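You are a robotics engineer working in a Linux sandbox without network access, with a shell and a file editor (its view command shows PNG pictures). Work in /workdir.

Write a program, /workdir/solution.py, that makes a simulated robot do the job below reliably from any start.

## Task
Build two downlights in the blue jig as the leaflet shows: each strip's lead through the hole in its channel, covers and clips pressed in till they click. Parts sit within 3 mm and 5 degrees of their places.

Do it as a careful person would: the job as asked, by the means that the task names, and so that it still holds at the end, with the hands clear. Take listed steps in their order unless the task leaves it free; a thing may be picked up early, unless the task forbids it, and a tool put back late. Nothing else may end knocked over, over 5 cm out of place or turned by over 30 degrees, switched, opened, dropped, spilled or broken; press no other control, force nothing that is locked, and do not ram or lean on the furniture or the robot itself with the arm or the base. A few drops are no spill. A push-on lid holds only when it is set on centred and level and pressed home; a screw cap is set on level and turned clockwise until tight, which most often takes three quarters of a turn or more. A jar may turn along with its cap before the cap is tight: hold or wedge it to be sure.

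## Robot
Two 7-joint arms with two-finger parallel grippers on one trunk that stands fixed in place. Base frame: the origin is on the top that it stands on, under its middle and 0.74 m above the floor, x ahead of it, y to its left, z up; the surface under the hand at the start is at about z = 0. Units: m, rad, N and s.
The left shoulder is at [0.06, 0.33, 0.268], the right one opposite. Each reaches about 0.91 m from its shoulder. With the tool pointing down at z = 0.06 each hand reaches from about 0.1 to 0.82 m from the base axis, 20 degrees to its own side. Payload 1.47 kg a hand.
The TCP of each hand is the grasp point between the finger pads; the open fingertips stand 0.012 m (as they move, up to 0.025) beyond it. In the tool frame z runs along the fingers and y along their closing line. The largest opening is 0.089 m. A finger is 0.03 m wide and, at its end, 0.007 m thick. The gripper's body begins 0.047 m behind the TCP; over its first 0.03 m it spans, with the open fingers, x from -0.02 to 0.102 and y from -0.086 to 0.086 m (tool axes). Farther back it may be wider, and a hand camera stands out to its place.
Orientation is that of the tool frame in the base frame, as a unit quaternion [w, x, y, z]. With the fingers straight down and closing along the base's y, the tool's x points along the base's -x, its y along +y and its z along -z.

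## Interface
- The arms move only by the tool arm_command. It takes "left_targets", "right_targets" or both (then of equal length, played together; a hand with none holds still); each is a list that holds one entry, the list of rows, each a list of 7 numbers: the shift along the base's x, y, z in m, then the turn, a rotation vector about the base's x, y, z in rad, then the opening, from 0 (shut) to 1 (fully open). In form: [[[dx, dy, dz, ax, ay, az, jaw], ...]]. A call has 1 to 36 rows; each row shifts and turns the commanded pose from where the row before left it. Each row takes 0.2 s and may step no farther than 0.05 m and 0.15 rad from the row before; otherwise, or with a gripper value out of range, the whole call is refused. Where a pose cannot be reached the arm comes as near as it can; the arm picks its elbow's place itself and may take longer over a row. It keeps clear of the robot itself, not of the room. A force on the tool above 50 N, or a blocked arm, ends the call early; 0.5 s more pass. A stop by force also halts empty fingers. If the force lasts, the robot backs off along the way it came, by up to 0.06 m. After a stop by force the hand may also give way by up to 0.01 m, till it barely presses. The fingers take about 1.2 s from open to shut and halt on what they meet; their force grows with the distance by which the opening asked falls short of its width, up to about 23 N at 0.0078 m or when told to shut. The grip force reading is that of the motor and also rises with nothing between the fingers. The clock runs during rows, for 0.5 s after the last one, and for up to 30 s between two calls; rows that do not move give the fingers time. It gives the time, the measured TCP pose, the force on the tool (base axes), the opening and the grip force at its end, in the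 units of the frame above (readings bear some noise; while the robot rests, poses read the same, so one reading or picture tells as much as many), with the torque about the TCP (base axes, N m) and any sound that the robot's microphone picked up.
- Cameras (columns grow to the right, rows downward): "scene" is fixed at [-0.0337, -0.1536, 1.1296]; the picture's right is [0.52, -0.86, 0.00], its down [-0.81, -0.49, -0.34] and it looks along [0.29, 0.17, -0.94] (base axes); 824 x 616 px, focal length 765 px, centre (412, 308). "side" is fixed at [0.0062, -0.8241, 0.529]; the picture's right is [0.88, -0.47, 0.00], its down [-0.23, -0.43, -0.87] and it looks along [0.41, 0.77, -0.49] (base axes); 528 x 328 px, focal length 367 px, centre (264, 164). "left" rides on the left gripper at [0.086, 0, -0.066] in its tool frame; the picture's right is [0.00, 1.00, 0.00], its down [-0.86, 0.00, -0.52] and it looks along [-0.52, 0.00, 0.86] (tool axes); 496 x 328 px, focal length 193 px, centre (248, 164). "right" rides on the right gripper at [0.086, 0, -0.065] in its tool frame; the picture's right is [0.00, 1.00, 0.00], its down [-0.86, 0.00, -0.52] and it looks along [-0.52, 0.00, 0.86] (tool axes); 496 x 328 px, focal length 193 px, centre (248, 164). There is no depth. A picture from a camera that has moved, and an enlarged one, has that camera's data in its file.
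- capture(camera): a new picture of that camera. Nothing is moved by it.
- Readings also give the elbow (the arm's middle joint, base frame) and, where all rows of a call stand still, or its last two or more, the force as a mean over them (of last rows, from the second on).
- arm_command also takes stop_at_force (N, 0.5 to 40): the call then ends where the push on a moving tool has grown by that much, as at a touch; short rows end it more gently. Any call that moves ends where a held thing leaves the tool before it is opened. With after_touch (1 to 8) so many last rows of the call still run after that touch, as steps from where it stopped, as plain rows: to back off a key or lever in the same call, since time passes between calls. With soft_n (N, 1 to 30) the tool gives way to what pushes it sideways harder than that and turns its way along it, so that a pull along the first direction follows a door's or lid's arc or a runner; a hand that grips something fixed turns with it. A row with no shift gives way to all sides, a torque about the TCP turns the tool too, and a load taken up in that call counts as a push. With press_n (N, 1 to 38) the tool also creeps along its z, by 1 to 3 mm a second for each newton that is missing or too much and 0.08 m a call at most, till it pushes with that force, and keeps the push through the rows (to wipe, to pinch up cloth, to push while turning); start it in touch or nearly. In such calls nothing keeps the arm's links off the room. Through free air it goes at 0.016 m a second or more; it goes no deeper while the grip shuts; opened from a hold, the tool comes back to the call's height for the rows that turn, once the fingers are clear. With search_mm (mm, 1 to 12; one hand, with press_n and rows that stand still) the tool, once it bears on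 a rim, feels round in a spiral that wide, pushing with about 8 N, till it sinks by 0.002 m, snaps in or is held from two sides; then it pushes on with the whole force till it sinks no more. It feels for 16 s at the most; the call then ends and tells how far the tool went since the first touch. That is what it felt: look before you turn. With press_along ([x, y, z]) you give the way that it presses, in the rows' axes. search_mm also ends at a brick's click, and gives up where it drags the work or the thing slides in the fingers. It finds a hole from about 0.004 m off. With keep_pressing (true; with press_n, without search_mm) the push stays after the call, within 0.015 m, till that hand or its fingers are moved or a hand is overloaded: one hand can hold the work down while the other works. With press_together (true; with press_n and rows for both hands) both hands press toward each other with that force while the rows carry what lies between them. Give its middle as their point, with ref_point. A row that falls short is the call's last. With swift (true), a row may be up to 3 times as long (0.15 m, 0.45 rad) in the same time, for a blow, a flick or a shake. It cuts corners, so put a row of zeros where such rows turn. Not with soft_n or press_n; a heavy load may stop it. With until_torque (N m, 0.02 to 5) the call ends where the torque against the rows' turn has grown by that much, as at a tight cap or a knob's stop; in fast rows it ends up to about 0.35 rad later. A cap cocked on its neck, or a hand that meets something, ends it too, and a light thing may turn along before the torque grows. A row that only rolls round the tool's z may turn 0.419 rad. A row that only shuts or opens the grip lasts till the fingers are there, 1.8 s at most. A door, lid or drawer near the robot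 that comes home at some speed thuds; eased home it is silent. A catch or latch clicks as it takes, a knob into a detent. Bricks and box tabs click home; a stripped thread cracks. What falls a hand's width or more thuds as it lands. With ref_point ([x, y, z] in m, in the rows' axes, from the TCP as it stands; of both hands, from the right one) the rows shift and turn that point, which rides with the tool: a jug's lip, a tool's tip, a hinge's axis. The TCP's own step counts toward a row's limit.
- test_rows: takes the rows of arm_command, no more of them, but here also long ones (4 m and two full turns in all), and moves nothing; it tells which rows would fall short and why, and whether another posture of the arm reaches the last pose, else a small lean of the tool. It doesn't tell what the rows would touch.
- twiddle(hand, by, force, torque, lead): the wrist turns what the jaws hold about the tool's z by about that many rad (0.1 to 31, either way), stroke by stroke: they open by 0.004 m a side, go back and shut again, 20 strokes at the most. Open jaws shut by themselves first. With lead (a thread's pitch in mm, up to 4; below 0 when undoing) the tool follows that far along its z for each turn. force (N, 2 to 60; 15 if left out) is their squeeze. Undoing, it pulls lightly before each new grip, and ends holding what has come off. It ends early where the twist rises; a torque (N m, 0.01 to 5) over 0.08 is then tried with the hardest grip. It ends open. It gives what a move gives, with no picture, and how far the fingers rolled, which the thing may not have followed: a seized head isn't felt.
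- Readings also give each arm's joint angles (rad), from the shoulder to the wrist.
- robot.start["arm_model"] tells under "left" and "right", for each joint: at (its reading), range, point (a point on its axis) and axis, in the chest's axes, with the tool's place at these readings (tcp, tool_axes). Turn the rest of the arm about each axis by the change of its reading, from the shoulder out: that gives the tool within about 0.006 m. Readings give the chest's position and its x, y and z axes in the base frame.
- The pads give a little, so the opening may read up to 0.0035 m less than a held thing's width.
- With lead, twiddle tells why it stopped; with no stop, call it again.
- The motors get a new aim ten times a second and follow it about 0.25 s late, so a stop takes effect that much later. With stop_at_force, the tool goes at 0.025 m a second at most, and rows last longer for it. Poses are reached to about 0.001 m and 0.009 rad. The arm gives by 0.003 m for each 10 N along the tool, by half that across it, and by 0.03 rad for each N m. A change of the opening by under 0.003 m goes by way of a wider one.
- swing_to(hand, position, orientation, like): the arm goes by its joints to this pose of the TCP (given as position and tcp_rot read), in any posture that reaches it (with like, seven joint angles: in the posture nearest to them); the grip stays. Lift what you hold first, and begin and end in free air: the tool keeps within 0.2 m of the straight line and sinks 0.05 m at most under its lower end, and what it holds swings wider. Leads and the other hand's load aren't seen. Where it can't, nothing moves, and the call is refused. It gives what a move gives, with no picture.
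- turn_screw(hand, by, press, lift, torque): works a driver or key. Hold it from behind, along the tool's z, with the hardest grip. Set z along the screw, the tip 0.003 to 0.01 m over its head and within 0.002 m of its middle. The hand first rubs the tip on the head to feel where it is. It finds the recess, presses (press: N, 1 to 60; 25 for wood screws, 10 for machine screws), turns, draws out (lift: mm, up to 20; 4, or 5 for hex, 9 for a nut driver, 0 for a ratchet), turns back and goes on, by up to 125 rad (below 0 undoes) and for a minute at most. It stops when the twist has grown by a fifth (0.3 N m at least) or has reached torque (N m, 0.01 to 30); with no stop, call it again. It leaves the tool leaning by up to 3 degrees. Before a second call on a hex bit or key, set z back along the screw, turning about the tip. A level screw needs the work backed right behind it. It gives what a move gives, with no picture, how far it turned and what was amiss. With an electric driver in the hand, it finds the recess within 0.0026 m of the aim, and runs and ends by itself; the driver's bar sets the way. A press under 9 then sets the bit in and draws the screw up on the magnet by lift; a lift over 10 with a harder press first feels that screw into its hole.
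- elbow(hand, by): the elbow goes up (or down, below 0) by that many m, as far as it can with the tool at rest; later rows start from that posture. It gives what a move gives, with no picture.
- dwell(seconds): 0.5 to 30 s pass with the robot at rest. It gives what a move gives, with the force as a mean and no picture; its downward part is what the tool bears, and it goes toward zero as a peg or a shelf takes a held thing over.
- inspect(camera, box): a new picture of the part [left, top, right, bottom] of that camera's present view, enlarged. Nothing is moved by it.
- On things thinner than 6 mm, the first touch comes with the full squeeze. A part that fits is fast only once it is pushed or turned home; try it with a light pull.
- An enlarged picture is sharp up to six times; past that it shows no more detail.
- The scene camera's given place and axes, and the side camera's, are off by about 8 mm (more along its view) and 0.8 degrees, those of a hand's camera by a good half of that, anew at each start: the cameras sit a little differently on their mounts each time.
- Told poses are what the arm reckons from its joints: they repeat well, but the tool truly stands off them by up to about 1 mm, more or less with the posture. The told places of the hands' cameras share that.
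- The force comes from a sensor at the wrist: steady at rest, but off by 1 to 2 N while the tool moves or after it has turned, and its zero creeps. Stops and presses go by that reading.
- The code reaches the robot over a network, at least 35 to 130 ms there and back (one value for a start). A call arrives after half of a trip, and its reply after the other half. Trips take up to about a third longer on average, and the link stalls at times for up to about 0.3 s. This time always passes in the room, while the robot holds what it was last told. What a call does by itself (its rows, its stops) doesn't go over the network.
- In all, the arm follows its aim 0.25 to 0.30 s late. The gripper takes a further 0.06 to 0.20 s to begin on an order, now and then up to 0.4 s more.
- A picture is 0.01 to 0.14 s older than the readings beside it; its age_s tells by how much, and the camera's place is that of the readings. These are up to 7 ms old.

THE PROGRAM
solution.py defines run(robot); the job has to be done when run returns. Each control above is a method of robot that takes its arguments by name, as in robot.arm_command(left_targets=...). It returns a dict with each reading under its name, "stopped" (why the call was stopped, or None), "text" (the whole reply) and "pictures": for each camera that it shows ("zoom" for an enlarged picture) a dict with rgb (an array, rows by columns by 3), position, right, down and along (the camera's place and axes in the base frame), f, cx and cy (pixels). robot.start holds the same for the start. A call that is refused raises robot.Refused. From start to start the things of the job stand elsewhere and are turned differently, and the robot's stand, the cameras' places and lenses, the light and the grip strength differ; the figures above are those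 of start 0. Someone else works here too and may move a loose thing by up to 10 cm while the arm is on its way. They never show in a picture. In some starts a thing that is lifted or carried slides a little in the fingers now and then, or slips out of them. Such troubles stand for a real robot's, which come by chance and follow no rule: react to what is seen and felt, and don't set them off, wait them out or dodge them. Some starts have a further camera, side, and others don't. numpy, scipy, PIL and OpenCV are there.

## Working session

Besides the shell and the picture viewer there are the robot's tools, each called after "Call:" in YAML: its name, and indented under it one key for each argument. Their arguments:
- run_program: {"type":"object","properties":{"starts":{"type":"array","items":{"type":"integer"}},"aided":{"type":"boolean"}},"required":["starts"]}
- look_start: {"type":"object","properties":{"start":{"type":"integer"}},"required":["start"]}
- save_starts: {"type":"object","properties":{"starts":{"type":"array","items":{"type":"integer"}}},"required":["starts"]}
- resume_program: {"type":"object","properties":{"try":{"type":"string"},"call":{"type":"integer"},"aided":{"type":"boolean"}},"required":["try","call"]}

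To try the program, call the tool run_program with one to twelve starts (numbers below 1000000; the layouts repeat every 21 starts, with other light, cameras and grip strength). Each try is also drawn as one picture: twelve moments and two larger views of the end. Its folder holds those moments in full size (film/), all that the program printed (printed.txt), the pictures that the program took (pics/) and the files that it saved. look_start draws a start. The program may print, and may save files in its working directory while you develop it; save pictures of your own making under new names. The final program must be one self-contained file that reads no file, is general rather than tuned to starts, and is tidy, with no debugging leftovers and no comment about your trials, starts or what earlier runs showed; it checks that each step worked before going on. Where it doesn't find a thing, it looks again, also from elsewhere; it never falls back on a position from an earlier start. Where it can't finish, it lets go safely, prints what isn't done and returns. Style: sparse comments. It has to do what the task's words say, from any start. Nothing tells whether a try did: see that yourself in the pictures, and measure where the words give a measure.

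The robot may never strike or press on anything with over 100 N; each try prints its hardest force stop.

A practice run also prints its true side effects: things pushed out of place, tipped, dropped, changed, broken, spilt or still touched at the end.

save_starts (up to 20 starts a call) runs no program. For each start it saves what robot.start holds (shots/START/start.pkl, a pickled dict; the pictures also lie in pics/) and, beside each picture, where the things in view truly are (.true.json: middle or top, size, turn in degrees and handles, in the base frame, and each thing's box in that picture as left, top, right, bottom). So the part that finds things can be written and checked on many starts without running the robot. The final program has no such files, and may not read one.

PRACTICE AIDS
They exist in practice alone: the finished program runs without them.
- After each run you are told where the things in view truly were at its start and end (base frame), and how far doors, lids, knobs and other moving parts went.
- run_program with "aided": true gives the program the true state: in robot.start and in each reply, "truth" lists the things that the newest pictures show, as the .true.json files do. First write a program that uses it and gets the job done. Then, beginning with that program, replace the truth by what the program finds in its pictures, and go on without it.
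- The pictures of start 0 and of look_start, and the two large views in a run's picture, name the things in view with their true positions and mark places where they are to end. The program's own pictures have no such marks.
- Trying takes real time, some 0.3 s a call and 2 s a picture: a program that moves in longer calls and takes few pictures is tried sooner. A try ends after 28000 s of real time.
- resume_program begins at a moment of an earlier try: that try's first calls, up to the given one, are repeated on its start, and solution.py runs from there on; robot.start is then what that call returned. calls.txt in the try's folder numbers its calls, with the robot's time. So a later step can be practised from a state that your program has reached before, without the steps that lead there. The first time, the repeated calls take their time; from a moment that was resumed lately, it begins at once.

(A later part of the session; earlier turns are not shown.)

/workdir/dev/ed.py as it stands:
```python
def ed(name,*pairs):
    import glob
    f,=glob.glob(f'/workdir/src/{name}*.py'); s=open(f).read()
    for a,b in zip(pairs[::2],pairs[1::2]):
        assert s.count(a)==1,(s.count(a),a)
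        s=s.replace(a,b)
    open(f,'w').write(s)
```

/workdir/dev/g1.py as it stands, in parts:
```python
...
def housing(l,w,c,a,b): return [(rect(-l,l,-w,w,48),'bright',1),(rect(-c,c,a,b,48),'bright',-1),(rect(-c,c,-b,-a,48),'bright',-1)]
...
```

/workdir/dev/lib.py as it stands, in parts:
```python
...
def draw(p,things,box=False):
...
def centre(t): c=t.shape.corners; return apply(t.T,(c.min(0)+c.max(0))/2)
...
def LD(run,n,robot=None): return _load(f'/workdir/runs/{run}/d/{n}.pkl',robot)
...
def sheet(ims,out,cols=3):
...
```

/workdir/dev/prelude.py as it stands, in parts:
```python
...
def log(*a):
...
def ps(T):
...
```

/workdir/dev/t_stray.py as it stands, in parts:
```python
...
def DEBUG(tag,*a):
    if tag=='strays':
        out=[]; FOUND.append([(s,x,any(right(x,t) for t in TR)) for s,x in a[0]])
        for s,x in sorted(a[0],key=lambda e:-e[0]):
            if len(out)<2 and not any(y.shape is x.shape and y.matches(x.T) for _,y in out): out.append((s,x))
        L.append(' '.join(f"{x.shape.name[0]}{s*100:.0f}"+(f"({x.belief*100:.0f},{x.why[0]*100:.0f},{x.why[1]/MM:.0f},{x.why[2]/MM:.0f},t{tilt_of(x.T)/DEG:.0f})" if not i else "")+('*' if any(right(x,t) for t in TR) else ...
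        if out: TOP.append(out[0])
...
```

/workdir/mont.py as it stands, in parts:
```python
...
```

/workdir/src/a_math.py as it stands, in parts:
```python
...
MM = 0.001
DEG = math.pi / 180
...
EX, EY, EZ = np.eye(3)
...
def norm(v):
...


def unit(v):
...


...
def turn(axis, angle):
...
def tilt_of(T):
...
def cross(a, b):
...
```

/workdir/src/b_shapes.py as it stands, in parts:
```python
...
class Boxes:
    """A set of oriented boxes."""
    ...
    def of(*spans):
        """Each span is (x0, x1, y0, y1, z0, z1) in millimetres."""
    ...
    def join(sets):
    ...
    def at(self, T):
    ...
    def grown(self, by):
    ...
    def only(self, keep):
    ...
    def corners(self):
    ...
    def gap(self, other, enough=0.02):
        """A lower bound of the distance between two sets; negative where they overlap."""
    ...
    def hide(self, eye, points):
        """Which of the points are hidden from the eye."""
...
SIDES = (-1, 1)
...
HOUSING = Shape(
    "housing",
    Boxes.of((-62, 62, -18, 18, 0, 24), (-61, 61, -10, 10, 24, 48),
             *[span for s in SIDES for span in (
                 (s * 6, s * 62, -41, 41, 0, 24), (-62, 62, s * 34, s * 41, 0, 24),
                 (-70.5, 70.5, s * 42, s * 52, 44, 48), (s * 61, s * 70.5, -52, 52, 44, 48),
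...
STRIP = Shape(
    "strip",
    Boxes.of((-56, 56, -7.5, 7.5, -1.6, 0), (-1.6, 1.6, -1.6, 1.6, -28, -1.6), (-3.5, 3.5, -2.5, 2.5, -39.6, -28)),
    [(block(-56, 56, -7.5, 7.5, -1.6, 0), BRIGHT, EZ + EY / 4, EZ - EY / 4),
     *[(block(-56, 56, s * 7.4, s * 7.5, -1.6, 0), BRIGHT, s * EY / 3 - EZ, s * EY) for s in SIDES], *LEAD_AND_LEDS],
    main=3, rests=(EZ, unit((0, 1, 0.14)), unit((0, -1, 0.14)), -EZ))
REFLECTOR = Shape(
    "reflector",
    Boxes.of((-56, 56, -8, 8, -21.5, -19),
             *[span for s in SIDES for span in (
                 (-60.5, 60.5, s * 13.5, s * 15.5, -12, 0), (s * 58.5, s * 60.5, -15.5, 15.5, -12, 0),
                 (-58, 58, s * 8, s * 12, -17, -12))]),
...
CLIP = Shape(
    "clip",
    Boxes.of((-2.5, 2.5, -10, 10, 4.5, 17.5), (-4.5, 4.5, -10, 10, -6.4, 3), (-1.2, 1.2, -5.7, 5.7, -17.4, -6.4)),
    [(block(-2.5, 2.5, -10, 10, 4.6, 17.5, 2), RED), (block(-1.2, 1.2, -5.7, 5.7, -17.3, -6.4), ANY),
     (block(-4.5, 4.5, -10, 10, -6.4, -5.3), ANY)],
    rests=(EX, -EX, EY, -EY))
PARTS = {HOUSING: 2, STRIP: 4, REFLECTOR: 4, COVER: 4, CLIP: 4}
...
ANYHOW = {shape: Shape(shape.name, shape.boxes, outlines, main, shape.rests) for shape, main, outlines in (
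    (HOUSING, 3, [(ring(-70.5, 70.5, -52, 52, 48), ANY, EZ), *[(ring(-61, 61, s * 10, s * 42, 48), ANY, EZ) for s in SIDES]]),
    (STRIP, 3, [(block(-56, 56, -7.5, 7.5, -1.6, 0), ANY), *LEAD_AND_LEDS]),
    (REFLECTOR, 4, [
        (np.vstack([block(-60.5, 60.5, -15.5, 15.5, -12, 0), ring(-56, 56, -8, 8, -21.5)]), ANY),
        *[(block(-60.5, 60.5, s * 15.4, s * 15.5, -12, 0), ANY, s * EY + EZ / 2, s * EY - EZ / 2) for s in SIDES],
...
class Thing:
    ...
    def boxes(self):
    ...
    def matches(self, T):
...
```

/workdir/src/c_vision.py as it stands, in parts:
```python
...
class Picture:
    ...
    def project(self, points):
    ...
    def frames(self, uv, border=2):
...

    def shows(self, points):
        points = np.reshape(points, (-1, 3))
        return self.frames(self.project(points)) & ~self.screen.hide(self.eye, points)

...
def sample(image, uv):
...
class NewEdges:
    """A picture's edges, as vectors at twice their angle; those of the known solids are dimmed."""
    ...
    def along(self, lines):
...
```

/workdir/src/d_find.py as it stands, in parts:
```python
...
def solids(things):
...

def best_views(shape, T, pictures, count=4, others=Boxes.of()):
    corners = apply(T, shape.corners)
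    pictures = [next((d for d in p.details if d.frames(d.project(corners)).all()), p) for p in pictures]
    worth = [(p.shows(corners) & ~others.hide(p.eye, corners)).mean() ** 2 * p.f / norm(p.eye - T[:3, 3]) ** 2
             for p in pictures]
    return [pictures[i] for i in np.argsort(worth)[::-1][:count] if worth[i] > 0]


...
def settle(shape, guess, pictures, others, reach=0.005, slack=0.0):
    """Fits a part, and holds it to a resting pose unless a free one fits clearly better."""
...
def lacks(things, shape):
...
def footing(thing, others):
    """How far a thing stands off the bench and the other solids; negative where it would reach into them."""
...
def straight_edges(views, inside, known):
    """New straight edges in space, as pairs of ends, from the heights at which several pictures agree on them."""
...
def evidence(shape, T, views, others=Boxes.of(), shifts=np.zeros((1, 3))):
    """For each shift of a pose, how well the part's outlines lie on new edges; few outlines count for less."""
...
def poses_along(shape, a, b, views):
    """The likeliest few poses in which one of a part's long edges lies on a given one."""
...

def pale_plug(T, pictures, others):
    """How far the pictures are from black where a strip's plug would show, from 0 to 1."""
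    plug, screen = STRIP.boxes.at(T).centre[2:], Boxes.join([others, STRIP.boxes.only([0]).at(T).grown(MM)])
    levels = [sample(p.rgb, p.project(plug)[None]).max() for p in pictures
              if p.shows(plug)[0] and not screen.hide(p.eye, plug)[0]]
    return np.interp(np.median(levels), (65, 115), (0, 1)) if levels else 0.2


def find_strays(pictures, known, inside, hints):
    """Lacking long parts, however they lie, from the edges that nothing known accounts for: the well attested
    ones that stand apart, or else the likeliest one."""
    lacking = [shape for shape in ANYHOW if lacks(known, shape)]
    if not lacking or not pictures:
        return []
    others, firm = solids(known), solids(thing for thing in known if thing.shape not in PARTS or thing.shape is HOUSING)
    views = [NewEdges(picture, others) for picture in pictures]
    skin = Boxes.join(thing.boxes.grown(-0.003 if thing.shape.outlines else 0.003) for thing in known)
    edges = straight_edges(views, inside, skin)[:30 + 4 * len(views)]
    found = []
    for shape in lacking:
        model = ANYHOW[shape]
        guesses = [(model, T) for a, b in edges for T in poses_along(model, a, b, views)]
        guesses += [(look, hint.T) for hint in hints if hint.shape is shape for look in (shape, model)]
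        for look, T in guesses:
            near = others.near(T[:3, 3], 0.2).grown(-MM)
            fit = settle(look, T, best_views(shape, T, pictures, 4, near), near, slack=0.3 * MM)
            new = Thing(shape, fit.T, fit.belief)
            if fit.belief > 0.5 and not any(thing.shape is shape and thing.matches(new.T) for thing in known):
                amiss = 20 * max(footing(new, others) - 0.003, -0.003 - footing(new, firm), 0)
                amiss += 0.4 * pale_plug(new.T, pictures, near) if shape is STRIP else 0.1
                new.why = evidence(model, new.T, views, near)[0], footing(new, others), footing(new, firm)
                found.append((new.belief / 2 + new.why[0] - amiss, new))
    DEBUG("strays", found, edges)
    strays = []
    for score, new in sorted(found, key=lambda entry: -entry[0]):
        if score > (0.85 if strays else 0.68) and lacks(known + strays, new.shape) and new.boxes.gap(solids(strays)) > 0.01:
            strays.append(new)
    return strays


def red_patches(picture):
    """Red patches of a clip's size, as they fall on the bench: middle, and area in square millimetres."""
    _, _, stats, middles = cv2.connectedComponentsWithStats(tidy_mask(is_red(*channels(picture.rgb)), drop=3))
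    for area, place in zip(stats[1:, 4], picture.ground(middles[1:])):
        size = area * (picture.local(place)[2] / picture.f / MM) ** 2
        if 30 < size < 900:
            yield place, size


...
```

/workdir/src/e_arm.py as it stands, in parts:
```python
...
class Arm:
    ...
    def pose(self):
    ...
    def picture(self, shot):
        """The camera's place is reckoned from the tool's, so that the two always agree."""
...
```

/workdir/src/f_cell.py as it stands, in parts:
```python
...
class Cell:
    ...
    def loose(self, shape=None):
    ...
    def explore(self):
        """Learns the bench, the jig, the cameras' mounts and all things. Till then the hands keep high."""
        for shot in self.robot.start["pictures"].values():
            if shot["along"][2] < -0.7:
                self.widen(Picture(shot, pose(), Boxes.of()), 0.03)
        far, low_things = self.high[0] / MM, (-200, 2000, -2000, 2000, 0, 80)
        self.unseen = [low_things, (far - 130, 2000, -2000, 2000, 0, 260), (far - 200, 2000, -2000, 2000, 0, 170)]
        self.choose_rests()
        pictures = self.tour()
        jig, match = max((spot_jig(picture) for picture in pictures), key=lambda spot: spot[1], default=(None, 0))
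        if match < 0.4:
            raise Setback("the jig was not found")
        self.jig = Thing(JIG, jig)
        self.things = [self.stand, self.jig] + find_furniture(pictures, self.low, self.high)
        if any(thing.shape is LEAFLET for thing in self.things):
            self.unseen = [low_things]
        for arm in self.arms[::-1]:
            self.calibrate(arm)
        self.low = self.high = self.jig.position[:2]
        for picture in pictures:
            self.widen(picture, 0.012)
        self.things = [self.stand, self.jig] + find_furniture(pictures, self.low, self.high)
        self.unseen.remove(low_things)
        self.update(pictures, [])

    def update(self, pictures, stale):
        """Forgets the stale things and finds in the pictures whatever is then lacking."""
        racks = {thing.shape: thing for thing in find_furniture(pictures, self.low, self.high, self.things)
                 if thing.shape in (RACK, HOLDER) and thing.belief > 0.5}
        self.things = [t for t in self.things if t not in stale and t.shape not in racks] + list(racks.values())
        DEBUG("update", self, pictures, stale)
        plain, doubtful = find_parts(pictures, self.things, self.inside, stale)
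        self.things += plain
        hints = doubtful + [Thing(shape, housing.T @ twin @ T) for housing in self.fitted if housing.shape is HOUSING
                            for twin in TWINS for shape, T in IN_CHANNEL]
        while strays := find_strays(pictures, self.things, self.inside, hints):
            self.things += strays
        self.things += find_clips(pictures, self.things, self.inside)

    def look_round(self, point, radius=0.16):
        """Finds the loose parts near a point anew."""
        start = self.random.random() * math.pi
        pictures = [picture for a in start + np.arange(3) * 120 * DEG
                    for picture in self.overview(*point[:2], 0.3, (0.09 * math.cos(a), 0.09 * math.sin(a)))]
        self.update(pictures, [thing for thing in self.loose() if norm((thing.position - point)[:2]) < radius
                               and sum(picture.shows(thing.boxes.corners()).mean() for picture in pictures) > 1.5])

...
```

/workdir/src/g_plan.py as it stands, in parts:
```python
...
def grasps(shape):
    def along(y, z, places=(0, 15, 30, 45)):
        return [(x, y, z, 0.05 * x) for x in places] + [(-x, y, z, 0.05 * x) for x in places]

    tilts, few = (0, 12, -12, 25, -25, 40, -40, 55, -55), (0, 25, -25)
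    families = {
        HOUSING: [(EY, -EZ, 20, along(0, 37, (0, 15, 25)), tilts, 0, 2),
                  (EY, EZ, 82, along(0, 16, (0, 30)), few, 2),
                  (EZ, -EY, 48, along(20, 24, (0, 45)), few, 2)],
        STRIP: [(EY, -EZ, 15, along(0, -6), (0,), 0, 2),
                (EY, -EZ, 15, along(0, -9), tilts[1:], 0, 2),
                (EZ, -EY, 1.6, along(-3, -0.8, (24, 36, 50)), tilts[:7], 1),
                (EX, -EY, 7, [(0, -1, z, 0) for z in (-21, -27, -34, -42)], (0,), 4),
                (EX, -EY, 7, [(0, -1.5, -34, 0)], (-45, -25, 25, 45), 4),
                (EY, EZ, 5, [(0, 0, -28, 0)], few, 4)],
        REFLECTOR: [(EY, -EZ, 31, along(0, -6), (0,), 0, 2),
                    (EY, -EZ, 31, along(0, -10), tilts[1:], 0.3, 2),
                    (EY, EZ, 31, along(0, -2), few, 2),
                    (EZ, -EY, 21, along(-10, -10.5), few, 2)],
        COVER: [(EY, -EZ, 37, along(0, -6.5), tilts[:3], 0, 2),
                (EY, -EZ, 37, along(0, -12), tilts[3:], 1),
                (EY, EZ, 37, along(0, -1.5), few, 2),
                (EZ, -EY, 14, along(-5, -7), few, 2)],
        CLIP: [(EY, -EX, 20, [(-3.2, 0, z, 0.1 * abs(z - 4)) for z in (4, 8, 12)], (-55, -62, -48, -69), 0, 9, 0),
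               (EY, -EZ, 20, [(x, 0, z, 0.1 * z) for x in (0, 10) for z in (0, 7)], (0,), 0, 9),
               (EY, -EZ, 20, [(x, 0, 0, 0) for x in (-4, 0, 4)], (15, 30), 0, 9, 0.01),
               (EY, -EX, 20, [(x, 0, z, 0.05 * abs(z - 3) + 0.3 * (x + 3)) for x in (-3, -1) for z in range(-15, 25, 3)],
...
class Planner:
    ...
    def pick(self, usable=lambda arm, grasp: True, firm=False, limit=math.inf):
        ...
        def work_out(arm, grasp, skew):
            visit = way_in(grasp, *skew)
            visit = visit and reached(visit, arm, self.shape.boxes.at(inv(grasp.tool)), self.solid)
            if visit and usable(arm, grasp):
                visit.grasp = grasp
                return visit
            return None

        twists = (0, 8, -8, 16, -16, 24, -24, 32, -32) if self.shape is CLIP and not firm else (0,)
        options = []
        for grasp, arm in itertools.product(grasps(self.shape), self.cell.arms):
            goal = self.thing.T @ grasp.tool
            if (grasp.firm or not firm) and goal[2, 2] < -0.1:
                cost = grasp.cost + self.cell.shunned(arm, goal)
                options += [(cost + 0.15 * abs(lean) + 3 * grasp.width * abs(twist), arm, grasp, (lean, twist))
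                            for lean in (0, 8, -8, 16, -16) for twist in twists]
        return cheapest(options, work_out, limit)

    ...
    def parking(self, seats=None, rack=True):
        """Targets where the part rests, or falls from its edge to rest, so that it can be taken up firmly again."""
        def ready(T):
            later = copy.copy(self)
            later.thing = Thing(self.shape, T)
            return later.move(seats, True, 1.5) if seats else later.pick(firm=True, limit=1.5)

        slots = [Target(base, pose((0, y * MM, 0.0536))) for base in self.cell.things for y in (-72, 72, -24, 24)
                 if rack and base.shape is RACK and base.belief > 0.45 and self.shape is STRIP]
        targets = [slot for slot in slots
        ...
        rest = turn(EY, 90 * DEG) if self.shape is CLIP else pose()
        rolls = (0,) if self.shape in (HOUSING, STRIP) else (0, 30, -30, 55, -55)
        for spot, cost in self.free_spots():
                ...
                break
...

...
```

```bash
cd /workdir && python3 - <<'E'
exec(open('dev/ed.py').read())
ed('g_','''                (EY, EZ, 5, [(0, 0, -28, 0)], few, 4)],''','''                (EY, EZ, 5, [(x, 0, -27, 0.05 * x) for x in (0, 10)], tilts, 2.5, 0, 0.02),
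                (EX, EZ, 7, [(0, y, -27, 0.05 * y) for y in (0, 10)], tilts, 2.5, 0, 0.02),
                (EY, EZ, 15, along(0, 4, (24, 36, 50)), tilts[:7], 2),
                (EZ, -EX, 1.6, [(44, y, -0.8, 0.05 * abs(y)) for y in (-9, 0, 9)], few, 4.5)],''',
'''                    (EZ, -EY, 21, along(-10, -10.5), few, 2)],''','''                    (EZ, -EY, 21, along(-10, -10.5), few, 2),
                    (taper, cross(taper, EX), 32, along(-5.5, -13), few, 2.5),
                    (EY, -EZ, 2, along(14.5, -8, (0, 15, 30, 40)), few, 3.5)],''',
'''    tilts, few = (0, 12, -12, 25, -25, 40, -40, 55, -55), (0, 25, -25)
''','''    tilts, few = (0, 12, -12, 25, -25, 40, -40, 55, -55), (0, 25, -25)
    taper = unit((0, 9.5, -7.5))
''','''        twists = (0, 8, -8, 16, -16, 24, -24, 32, -32) if self.shape is CLIP and not firm else (0,)
''','''        twists = (0, 8, -8, 16, -16, 24, -24, 32, -32) if self.shape is CLIP and not firm else (0,)
        leans = (0, 8, -8, 16, -16) + (() if firm or self.shape in (HOUSING, CLIP) else (26, -26, 36, -36))
''','''for lean in (0, 8, -8, 16, -16) for twist''','''for lean in leans for twist''',
'''        rolls = (0,) if self.shape in (HOUSING, STRIP) else (0, 30, -30, 55, -55)''','''        rolls = {HOUSING: (0,), STRIP: (0,), REFLECTOR: (0, 20, -20)}.get(self.shape, (0, 30, -30, 55, -55))''')
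E
cat > /tmp/a.py <<'E'
exec(open('/workdir/dev/lib.py').read())
from collections import Counter
for s in PARTS: print(s.name,Counter((round(g.width*1000,1),int(np.sign(round(g.tool[2,2],2))),g.firm) for g in grasps(s)))
print(cross(unit((0, 9.5, -7.5)),EX))
E
python3 /tmp/a.py; cat /tmp/o1 /tmp/o2 | cut -c1-250
```

```text
housing Counter({(20.0, -1, False): 54, (48.0, 0, False): 36, (20.0, -1, True): 34, (82.0, 1, False): 18})
strip Counter({(1.6, 0, False): 204, (15.0, -1, False): 100, (15.0, 1, False): 84, (7.0, 1, False): 62, (5.0, 1, False): 54, (15.0, -1, True): 26, (7.0, 0, False): 16, (7.0, -1, False): 8})
reflector Counter({(31.0, -1, False): 98, (32.0, -1, False): 84, (2.0, -1, False): 84, (31.0, 1, False): 42, (31.0, -1, True): 26})
cover Counter({(37.0, -1, False): 102, (14.0, 0, False): 84, (37.0, 1, False): 42, (37.0, -1, True): 22})
clip Counter({(35.0, 0, False): 168, (20.0, 0, False): 112, (20.0, -1, True): 84, (20.0, 1, False): 70, (20.0, -1, False): 48, (9.0, 0, False): 24, (9.0, -1, False): 24, (9.0, 1, False): 24, (5.0, 0, False): 8})
[ 0.     -0.6196 -0.7849]
Traceback (most recent call last):
  File "/workdir/dev/t_stray.py", line 34, in <module>
    _dump(dict(things=c.things,low=c.low,high=c.high,strays=[x for s,x in TOP if x in c.things and (not TR or any(right(x,t) for t in TR))],found=FOUND),f'/workdir/dev/strays/{run[-2:]}_{k}.pkl')
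    ~~~~~^^^^^^^^^^^^^^^^^^^^^^^^^^^^^^^^^^^^^^^^^^^^^^^^^^^^^^^^^^^^^^^^^^^^^^^^^^^^^^^^^^^^^^^^^^^^^^^^^^^^^^^^^^^^^^^^^^^^^^^^^^^^^^^^^^^^^^^^^^^^^^^^^^^^^^^^^^^^^^^^^^^^^^^^^^^^^^^^^^^^^^^^^^
  File "<string>", line 16, in _dump
  File "<string>", line 12, in persistent_id
NameError: name 'Logged' is not defined
Traceback (most recent call last):
  File "/workdir/dev/t_stray.py", line 34, in <module>
    _dump(dict(things=c.things,low=c.low,high=c.high,strays=[x for s,x in TOP if x in c.things and (not TR or any(right(x,t) for t in TR))],found=FOUND),f'/workdir/dev/strays/{run[-2:]}_{k}.pkl')
    ~~~~~^^^^^^^^^^^^^^^^^^^^^^^^^^^^^^^^^^^^^^^^^^^^^^^^^^^^^^^^^^^^^^^^^^^^^^^^^^^^^^^^^^^^^^^^^^^^^^^^^^^^^^^^^^^^^^^^^^^^^^^^^^^^^^^^^^^^^^^^^^^^^^^^^^^^^^^^^^^^^^^^^^^^^^^^^^^^^^^^^^^^^^^^^^
  File "<string>", line 16, in _dump
  File "<string>", line 12, in persistent_id
NameError: name 'Logged' is not defined
```

```bash
cd /workdir && python3 - <<'E'
exec(open('dev/ed.py').read())
ed('g_','(EZ, -EY, 21, along(-10, -10.5), few, 2)','(EZ, -EY, 21.5, along(-14, -10.75), few, 2)')
E
echo "class Logged: pass" >> dev/lib.py; sed -n 1,200p dev/prelude.py | cut -c1-220
(python3 dev/t_stray.py 013_start34:29 013_start51:37 013_start42:103 013_start29:8 012_start33:88 012_start26:55 012_start30:5 012_start23:94 43 55 > /tmp/o1 2>&1 & python3 dev/t_stray.py 48 46 > /tmp/o2 2>&1 &) ; sleep 560; cat /tmp/o1 /tmp/o2 | cut -c1-250
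```

```text
# ================= dev only
import os, pickle, time, traceback, io
np.set_printoptions(precision=1, suppress=True, linewidth=200, legacy="1.25")
_LOG = None
_N = [0, 0, 0.0, 0]
MAX_SETBACKS = 10
_SH = {s.name: s for s in (JIG, RACK, HOLDER, LEAFLET, *PARTS)}
def log(*a):
    print(f"[{_N[0]} {_N[2]:.0f}s]", *a, file=_LOG, flush=True)
def qs(q):
    return "q=" + ",".join(f"{v:.2f}" for v in q)
def ps(T):
    return f"{T[:3,3]/MM} yaw {yaw_of(T)/DEG:.1f} tilt {tilt_of(T)/DEG:.1f}"
def ds(A, B):
    return f"d={(A-B)[:3,3]/MM} r={rotvec(A[:3,:3]@B[:3,:3].T)/DEG}"
class _P(pickle.Pickler):
    def persistent_id(s, o):
        if isinstance(o, Logged): return "robot"
        if isinstance(o, Shape) and o.name in _SH: return o.name
        if isinstance(o, type) and globals().get(o.__name__) is o: return "class " + o.__name__
def _dump(o, f):
    with open(f, "wb") as h: _P(h).dump(o)
def _load(f, robot=None):
    u = pickle.Unpickler(open(f, "rb"))
    u.persistent_load = lambda k: robot if k == "robot" else globals()[k[6:]] if k.startswith("class ") else _SH[k]
    return u.load()
_CELL = [None]
def DEBUG(tag, *a):
    if tag in ("take", "load", "base", "placed", "seen"):
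        thing, fit, picture = a[:3]
        _N[1] += 1
        extra = ""
        if tag == "load":
            R = a[3][:3, :3]
            extra = f"tool d={(fit.T-thing.T)[:3,3]@R/MM} r={rotvec(fit.T[:3,:3]@thing.T[:3,:3].T)@R/DEG}"
        log(f"{tag} #{_N[1]} {thing.shape.name} bel {fit.belief:.2f} sup {fit.support:.2f} n {fit.count}", extra or ds(fit.T, thing.T), "" if extra else ps(fit.T))
        _dump(dict(tag=tag, shape=thing.shape, guess=thing.T, T=fit.T, picture=picture, rest=a[3:], things=[t for t in _CELL[0].things if t is not thing]), f"d/{_N[1]}.pkl")
    elif tag == "plan":
        t, v = a
        log("PLAN", t.shape.name, ps(t.T), v.arm.name, f"cost {v.cost:.1f} width {v.grasp.width/MM:.0f} open {v.opening/MM:.0f} tooltilt {180-tilt_of(v.goal)/DEG:.0f} at {v.grasp.tool[:3,3]/MM}")
    elif tag == "explored":
        c = a[0]
        log("bench", c.low / MM, c.high / MM, [x.correction[:3, 3] / MM for x in c.arms], "missing", [s.name for s in c.missing()])
        for t in c.things: log("   ", t.shape.name, ps(t.T))
    elif tag == "checkpoint":
        _CELL[0] = a[0].cell
        _dump((a[0], a[0].cell.robot.start), f"d/ck{_N[0]}.pkl")
    elif tag == "update":
        _N[1] += 1
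        log(f"update #{_N[1]}", len(a[1]), "pictures")
        _dump(dict(things=a[0].things, low=a[0].low, high=a[0].high, pictures=a[1], stale=a[2]), f"d/{_N[1]}.pkl")
    elif tag in _SH:
        pass
    else:
        log(tag, *a)
        if tag == "SETBACK":
            _N[3] += 1
            if _N[3] >= MAX_SETBACKS: raise RuntimeError("enough setbacks")
class Logged:
    def __init__(s, r): s.r, s.start, s.Refused = r, r.start, r.Refused
    def __getattr__(s, name):
        def f(**k):
            try: r = getattr(s.r, name)(**k)
            except s.Refused as e:
                log("  REFUSED", name, str(e)[:100], "to", qs(k.get("like", []))); _N[0] += REFUSED_COUNTS; raise
            _N[0] += 1
            _N[2] = r.get("time_s", _N[2])
            h = k.get("hand") or ("left" if "left_targets" in k else "right" if "right_targets" in k else None)
            heard = [l for l in r["text"].split("\n") if name != "inspect" and not l.startswith(("left", "right", "time_s", "chest", "stopped"))]
            if h:
                o = {a: b for a, b in k.items() if a not in ("hand", "left_targets", "right_targets", "like", "orientation", "position")}
                R = np.zeros((1, 7))
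                if name == "arm_command":
                    R = np.array(k[h + "_targets"][0]); o["rows"] = f"{len(R)} {R.sum(0)[:3]/MM} jaw {R[-1,6]*88.9:.1f}"
                log("  .", name[:5], h[0], o or "", np.array(r[h + "_position"]) / MM, "F", np.array(r[h + "_wrist_force"]), f"w {r[h+'_gripper_width']/MM:.1f}", ("STOP " + r["stopped"][11:18] + r["stopped"].split(":")[-
            if heard: log("HEARD", heard, r.get("heard"))
            return r
        return f
REFUSED_COUNTS = 0
_run = run
def run(robot):
    global _LOG, Cell, Fitter
    _LOG = open("log.txt", "w"); os.makedirs("d", exist_ok=True)
    robot = Logged(robot); t0 = time.time()
    try:
        if RESUME:
            now = robot.start
            fitter, robot.start = _load(RESUME, robot)
            _N[0] = int(RESUME.split("ck")[-1][:-4])
            fresh = Fitter(Cell(robot))
            for old, new in [(fitter, fresh), (fitter.cell, fresh.cell), *zip(fitter.cell.arms, fresh.cell.arms)]:
                for k, v in vars(new).items(): vars(old).setdefault(k, v)
            _CELL[0] = fitter.cell
            Cell.explore = lambda s: None
            if EXPERIMENT: return EXPERIMENT(fitter)
            _C, _F = Cell, Fitter
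            def Cell(r):
                global Cell
                Cell = _C; return fitter.cell
            def Fitter(c):
                global Fitter
                Fitter = _F; return fitter
        _run(robot)
    except Exception:
        log(traceback.format_exc()); print(traceback.format_exc()[-90:])
    finally:
        log("END real", round(time.time() - t0), "cpu", round(time.process_time()))
EXPERIMENT = None
013_start34 29 8s s71(95,25,1,3,t180) s50 
013_start51 37 9s s58(53,31,-1,-1,t118) s56 
013_start42 103 16s r84(90,48,-0,-0,t1) r53 
013_start29 8 6s s108(95,61,-1,-1,t36) s56 
012_start33 88 9s s72(75,37,-4,-4,t62) s72 
012_start26 55 10s s73(73,36,-0,-0,t78) s50 
012_start30 5 19s s112(94,65,1,1,t0) s73 | s78(79,39,-0,-0,t79) s45 
012_start23 94 15s r81(92,45,-1,-1,t175) r62 
43 1 10s s89(88,45,-1,-1,t46)* s55 
43 2 12s r104(91,69,-0,-0,t50)* r78 
43 3 23s r102(93,66,-0,-0,t55)* c90 
43 4 22s s91(85,49,-0,-0,t72)* c49 | c49(96,11,-14,-0,t9) c49 
43 5 51s r113(97,74,-1,-1,t0)* s94* | c91(98,52,0,0,t1) c61 
43 6 73s s88(86,45,-1,-1,t46)* c83 | c83(89,48,-1,-1,t2) c62* | c62(96,54,18,20,t1)* c58 MISSED [('r', 0, 3), ('c', 0, 3)]
43 7 58s c83(90,49,-3,-3,t67) c71 | c71(76,43,-2,-2,t61) c60 | r44(55,26,-5,-1,t108) r43 MISSED [('r', 0, 3), ('c', 0, 3)]
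43 8 39s c95(99,55,-1,-1,t1)* r93* | r51(57,36,4,4,t60) r50 MISSED [('r', 68, 2)]
43 9 33s c104(99,65,-1,-1,t3)* r99* | r82(85,49,-2,-2,t52)* r70 
43 10 68s s110(94,63,-1,-1,t0)* c98* | r91(94,53,-2,-2,t53)* c82 | c82(96,44,-0,-0,t0) c52 
43 11 7s c108(100,68,0,0,t89)* c74* 
43 12 15s c92(88,58,-1,-1,t0)* c92* 
55 1 9s s62(74,44,-9,-9,t144) s58 MISSED [('s', 33, 3)]
55 2 8s s61(62,37,6,6,t91) s58 MISSED [('s', 33, 3)]
48 1 9s s96(93,49,1,1,t180)* s45 
48 2 1s  
48 3 24s c104(99,64,-1,-1,t2)* s94* 
48 4 12s s93(90,48,0,1,t48)* s56 
48 5 15s c107(100,68,-1,-1,t1)* s91* 
48 6 70s c107(96,69,0,0,t9)* c100* | c101(97,62,-7,-1,t3) r94* | s75(70,40,1,1,t37) s58 MISSED [('s', 36, 3)]
48 7 33s c105(97,67,-1,-1,t1)* s96* | s79(81,39,2,2,t35)* c45 | c45(69,28,-7,-7,t60) c45 
48 8 44s c109(98,70,1,1,t10)* r93* | c94(97,56,-0,-0,t0) r94* 
48 9 54s c96(89,62,-0,-0,t10)* r91* | c96(99,56,-1,0,t0) r91* 
48 10 39s c106(90,71,-1,-1,t11)* r93* | c96(96,58,-1,-0,t0) r95* 
48 11 13s c90(87,56,-5,-0,t0)* c76 
46 1 10s h114(98,80,-5,-5,t20)* h86 MISSED [('s', 114, 3)]
46 2 85s h105(97,80,-10,-10,t21)* c91* | c99(91,64,0,0,t0)* c93* | c93(99,56,-4,-4,t0)* s84* | s84(82,43,-1,-1,t116)* s65 
46 3 51s h106(99,80,-10,-10,t21)* s82* | c88(95,53,-4,-4,t0)* s86* 
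46 4 49s s109(94,62,1,1,t27)* r84* | r84(90,49,-1,-1,t46)* s78* | s78(83,37,0,1,t82)* s58 
```

```bash
cd /workdir && python3 - <<'E'
exec(open('dev/ed.py').read())
ed('d_','Boxes.join([others, STRIP.boxes.only([0]).at(T).grown(MM)])','Boxes.join([others, STRIP.boxes.only([0]).at(T)]).grown(2.5 * MM)',
'20 * max(footing(new, others) - 0.003, -0.003 - footing(new, firm), 0)','20 * max(min(footing(new, others), 0.011) - 0.003, -0.003 - footing(new, firm), 0)')
E
sleep 200; python3 dev/t_stray.py 013_start51:37 012_start33:88 48:6 43:7; tail -n 11 /tmp/o1 | cut -c1-200;  tail -n 7 /tmp/o2 | cut -c1-200
```

```text
013_start51 37 13s s77(96,37,0,0,t1) s58 
012_start33 88 10s s73(80,42,-3,-3,t131) s72 
48 6 112s c107(96,69,0,0,t9)* c100* | c101(97,62,-7,-1,t3) r94* | s75(70,40,1,1,t37) c74 | c74(79,45,3,3,t175) c72 | r60(73,38,-6,-6,t64) r58 MISSED [('s', 36, 3)]
43 7 94s c83(90,49,-3,-3,t67) c75* | c75(98,52,20,20,t2)* c71 | r86(95,49,-1,0,t1)* r59 | s54(59,33,1,1,t118) r49 
55 2 8s s61(62,37,6,6,t91) s58 MISSED [('s', 33, 3)]
55 3 55s c102(89,67,-0,0,t17)* r70* | r95(88,61,-1,1,t17)* r81 | s48(78,49,-1,-1,t133) s44 MISSED [('s', 33, 3)]
55 4 46s s104(96,56,1,1,t166)* c99* | r90(87,57,-1,-1,t50)* r83 | s54(90,32,-10,-10,t140) s49 MISSED [('s', 33, 2)]
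55 5 53s c105(99,66,1,1,t17)* s104* | r99(97,60,-2,-0,t17)* r97* | s59(82,33,-7,-7,t48) s52 MISSED [('s', 33, 2)]
55 6 10s s48(53,35,-1,-1,t85) s46 
55 7 23s r59(60,39,-2,-2,t25)* r57 MISSED [('s', 35, 3), ('r', 18, 3), ('c', 18, 3)]
55 8 44s s104(97,55,1,1,t166)* r89* | r74(69,50,-1,-1,t18)* s58 | s58(60,29,3,3,t124) s56 MISSED [('s', 35, 2), ('c', 18, 3)]
55 9 24s s96(90,51,1,1,t79)* s79 | s64(81,32,-1,1,t36)* s57 MISSED [('s', 36, 3)]
55 10 26s c66(72,40,2,2,t52) c65 
55 11 51s s104(96,56,1,1,t166)* c103* | r101(94,64,-1,-1,t52)* r99* | s48(78,24,-7,-7,t156) s45 MISSED [('s', 36, 2)]
55 12 23s c64(64,42,-3,-3,t59) c62 
46 5 66s h108(98,82,-10,-10,t21)* c69* | c95(91,60,-3,-3,t0)* s73 | s73(90,42,6,6,t141) s71* MISSED [('s', 82, 3)]
46 6 13s r83(90,49,-1,-1,t46)* r73 
46 7 9s s58(94,32,-10,-10,t124) s55* MISSED [('s', 82, 3), ('s', 82, 3)]
46 8 11s s54(82,36,-10,-10,t130) s52 MISSED [('s', 82, 3)]
46 9 40s h112(98,78,-5,-5,t20)* r90* | s65(96,38,-10,-10,t123) s42 MISSED [('s', 82, 3)]
46 10 50s r81(86,48,-2,-1,t46)* r81 | h49(52,33,-0,-0,t131) h48 MISSED [('s', 82, 3)]
46 11 88s h120(99,83,-4,-4,t31)* h91 | c73(85,41,4,4,t112) h62 | h59(63,49,9,20,t45) h57 MISSED [('s', 82, 3)]
```

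View /workdir/v/s.png

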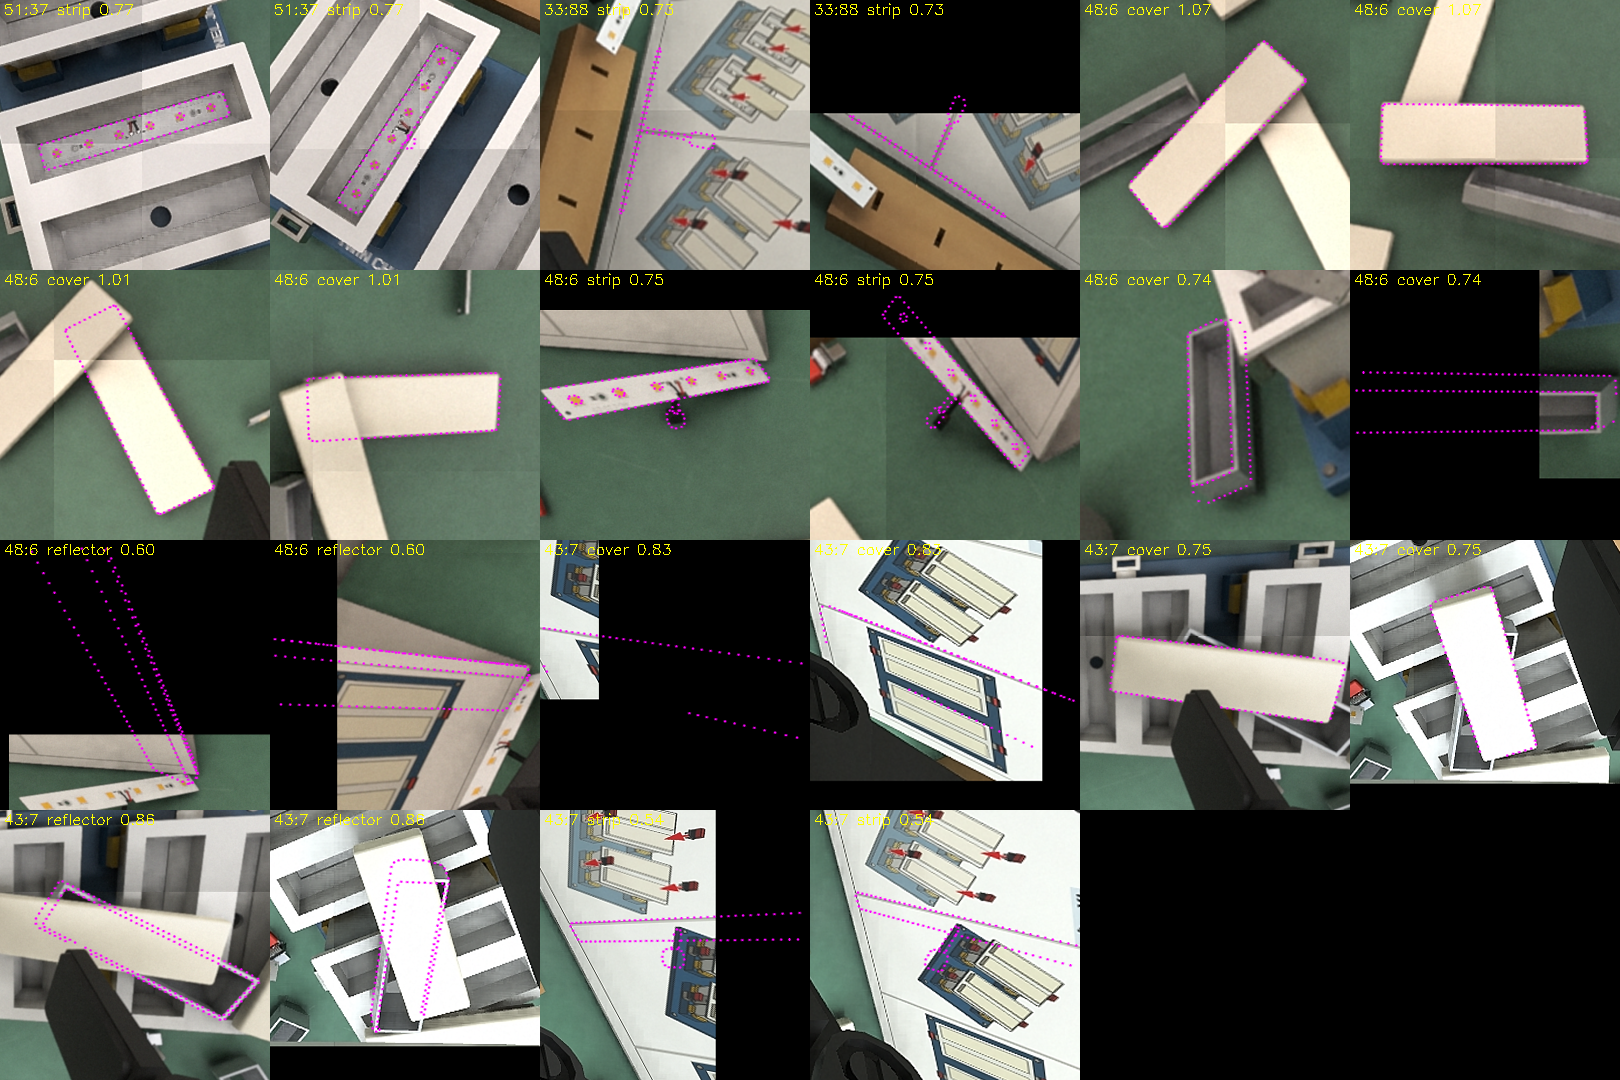

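```bash
cd /workdir && python3 - <<'E'
exec(open('dev/ed.py').read())
ed('c_','''    def shows(self, points):
        points = np.reshape(points, (-1, 3))
        return self.frames(self.project(points)) & ~self.screen.hide(self.eye, points)''','''    def shows(self, points, *others):
        points = np.reshape(points, (-1, 3))
        return self.frames(self.project(points)) & ~Boxes.join([self.screen, *others]).hide(self.eye, points)''')
s=open('src/d_find.py').read()
i=s.index('def pale_plug('); j=s.index('def red_patches')
s=s[:i]+'''def pale_plug(T, pictures, others):
    """How far the pictures are from black where a strip's plug would show, from 0 to 1."""
    plug, screen = STRIP.boxes.at(T).centre[2:], Boxes.join([others, STRIP.boxes.only([0]).at(T)]).grown(1.5 * MM)
    levels = [sample(p.rgb, p.project(plug)[None]).max() for p in pictures if p.shows(plug, screen)[0]]
    return np.interp(np.median(levels), (65, 115), (0, 1)) if levels else 0.2


NEARBY = [*(pose(EX * x * MM) for x in (-12, -6, 0, 6, 12)), *(turn(EX, s * 12 * DEG) for s in SIDES)]


def find_strays(pictures, known, inside, hints):
    """Lacking long parts, however they lie, from the edges that nothing known accounts for: the well attested
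    ones that stand apart, or else the likeliest one."""
    lacking = [shape for shape in ANYHOW if lacks(known, shape)]
    if not lacking or not pictures:
        return []
    others, modelled = solids(known), solids(thing for thing in known if thing.shape.outlines)
    firm = solids(thing for thing in known if thing.shape is HOUSING or thing.shape not in PARTS)
    printed = solids(thing for thing in known if not thing.shape.outlines)
    views = [NewEdges(picture, others) for picture in pictures]
    edges = straight_edges(views, inside, Boxes.join([modelled.grown(-0.003), printed.grown(0.003)]))
    found, strays = [], []

    def examine(shape, look, guess):
        near = others.near(guess[:3, 3], 0.2).grown(-MM)
        fit = settle(look, guess, best_views(shape, guess, pictures, 4, near), near, slack=0.3 * MM)
        new = Thing(shape, fit.T, fit.belief)
        if (fit.belief > 0.5 and sum(picture.shows(new.boxes.corners()).mean() for picture in pictures) > 1.7
                and not any(thing.shape is shape and thing.matches(new.T) for thing in known)):
            amiss = 20 * max(min(footing(new, others), 0.011) - 0.003, -0.003 - footing(new, firm), 0)
            amiss += 0.4 * pale_plug(new.T, pictures, modelled) if shape is STRIP else 0.1
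            found.append((new.belief / 2 + evidence(ANYHOW[shape], new.T, views, near)[0] - amiss, new))
            found.sort(key=lambda entry: -entry[0])

    for shape, (a, b) in itertools.product(lacking, edges[:30 + 4 * len(views)]):
        for T in poses_along(ANYHOW[shape], a, b, views):
            examine(shape, ANYHOW[shape], T)
    for hint in hints:
        for look in (hint.shape, ANYHOW[hint.shape]) if hint.shape in lacking else ():
            examine(hint.shape, look, hint.T)
    for (_, thing), change in itertools.product(found[:4], NEARBY):
        examine(thing.shape, ANYHOW[thing.shape], thing.T @ change)
    DEBUG("strays", found)
    for score, new in found:
        if score > (0.85 if strays else 0.66) and lacks(known + strays, new.shape) and new.boxes.gap(solids(strays)) > 0.01:
            strays.append(new)
    return strays


'''+s[j:]
open('src/d_find.py','w').write(s)
ed('d_','''def best_views(shape, T, pictures, count=4, others=Boxes.of()):''','''def best_views(shape, T, pictures, count=4, *others):''',
'''    worth = [(p.shows(corners) & ~others.hide(p.eye, corners)).mean() ** 2 * p.f / norm(p.eye - T[:3, 3]) ** 2
             for p in pictures]''','''    worth = [p.shows(corners, *others).mean() ** 2 * p.f / norm(p.eye - T[:3, 3]) ** 2 for p in pictures]''')
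ed('f_','hints = doubtful + [Thing(shape, housing.T @ twin @ T) for housing in self.fitted if housing.shape is HOUSING\n                            for','hints = stale + doubtful + [Thing(shape, housing.T @ twin @ T) for housing in self.fitted\n                                    if housing.shape is HOUSING for',
'''        self.update(pictures, [thing for thing in self.loose() if norm((thing.position - point)[:2]) < radius
                               and sum(picture.shows(thing.boxes.corners()).mean() for picture in pictures) > 1.5])''',
'''        self.update(pictures, [
            thing for thing in self.loose() if norm((thing.position - point)[:2]) < radius
            and sum(p.shows(thing.boxes.corners(), self.others(thing).grown(-0.003)).mean() for p in pictures) > 1.2])''')
s=open('dev/t_stray.py').read()
s=s.replace("{x.why[0]*100:.0f},{x.why[1]/MM:.0f},{x.why[2]/MM:.0f},","")
open('dev/t_stray.py','w').write(s)
s=open('dev/prelude.py').read()
s=s.replace('''    elif tag in _SH:''','''    elif tag == "strays":
        for score, t in a[0][:1]: log(f"stray {t.shape.name} score {score:.2f} bel {t.belief:.2f}", ps(t.T))
    elif tag in _SH:''')
open('dev/prelude.py','w').write(s)
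E
python3 dev/t_stray.py 012_start33:88; cat > /tmp/a.py <<'E'
exec(open('/workdir/dev/lib.py').read())
d=LD('012_start33',88); print([(t.position,round(tilt_of(t.T)/DEG)) for t in d['things'] if t.shape is STRIP])
sheet([draw(p,[t for t in d['things'] if t.shape is STRIP]) for p in d['pictures'][:2]],'v/s.png',2)
E
python3 /tmp/a.py; grep -n -B12 -A3 "update #88" runs/012_start33/log.txt | cut -c1-170
```

```text
012_start33 88 8s s72(87,t102) s64 
[(array([0.5197, 0.4104, 0.0408]), 4), (array([0.4958, 0.0906, 0.0396]), 0), (array([0.3299, 0.0089, 0.0556]), 0)]
366-[485 653s]   . arm_c r {'rows': '1 [0. 0. 0.] jaw 0.0'} [339.3 222.3  58.6] F [-0.3  0.   0.1] w 14.7  
367-[486 654s]   . arm_c r {'stop_at_force': 10, 'rows': '5 [-0.2 -0.1 20.1] jaw 0.0'} [339.  222.1  78.5] F [0.  0.2 0. ] w 14.7  
368-[487 656s]   . arm_c r {'rows': '7 [ 0.4  0.1 95.2] jaw 0.0'} [339.6 222.1 173.6] F [ 0.   0.2 -0.3] w 14.7  q=1.10,0.55,0.00,1.45,-0.00,1.14,0.32
369-[488 656s] load #87 strip bel 0.93 sup 0.90 n 127 tool d=[-0.7  0.2  0.6] r=[-0.   0.4  0. ] 
370-[489 658s]   . swing r  [333.1 -67.1 175.2] F [ 0.2 -0.2 -0.2] w 0.0 STOP ght han the held thing left the tool; the commanded  q=0.74,-0.24,0.02,2.45,0.02,0.92,0.74
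371-[489 658s] HEARD ['heard: thud'] thud
372-[489 658s] SETBACK the strip slipped out of its grip
373-[491 662s]   . swing r  [268.1 -27.3 202.3] F [-0.2  0.   0. ] w 0.0  q=1.19,-0.43,0.07,2.65,-0.77,0.90,1.28
374-[493 665s]   . arm_c r {'rows': '1 [0. 0. 0.] jaw 88.9'} [268.3 -27.3 202.3] F [-0.1 -0.2  0.1] w 88.8  
375-[498 668s]   . swing r  [ 274.7 -144.5  156.1] F [0.  0.4 0.1] w 88.8  q=0.67,-0.51,0.03,2.72,0.04,1.00,-0.55
376-[499 671s]   . swing r  [ 314.7 -154.3  197.9] F [-0.7  0.4 -0.2] w 88.8  q=0.18,-0.59,-0.05,2.79,0.84,1.09,-2.36
377-[505 676s]   . swing r  [358.4 -85.8 214.2] F [ 0.2 -0.2 -0.3] w 88.8  q=0.68,-0.48,-0.01,2.63,0.04,0.68,0.30
378:[510 677s] update #88 3 pictures
379-[511 681s]   . swing r  [236.9 -91.  277.9] F [-0.3  0.6  0.2] w 88.8  q=0.52,-0.59,-0.02,2.50,0.57,1.42,-1.95
380-[517 685s]   . swing r  [ 270.8 -541.4  360.4] F [ 0.2 -0.1  0. ] w 88.8  q=-0.76,-0.60,-0.02,2.20,-0.01,1.54,0.01
381-[519 687s]   . swing l  [330.4 456.3 410.5] F [-0.3 -0.3 -0.1] w 34.5  q=-0.42,-0.56,-0.01,2.02,-0.00,1.67,-0.00
```

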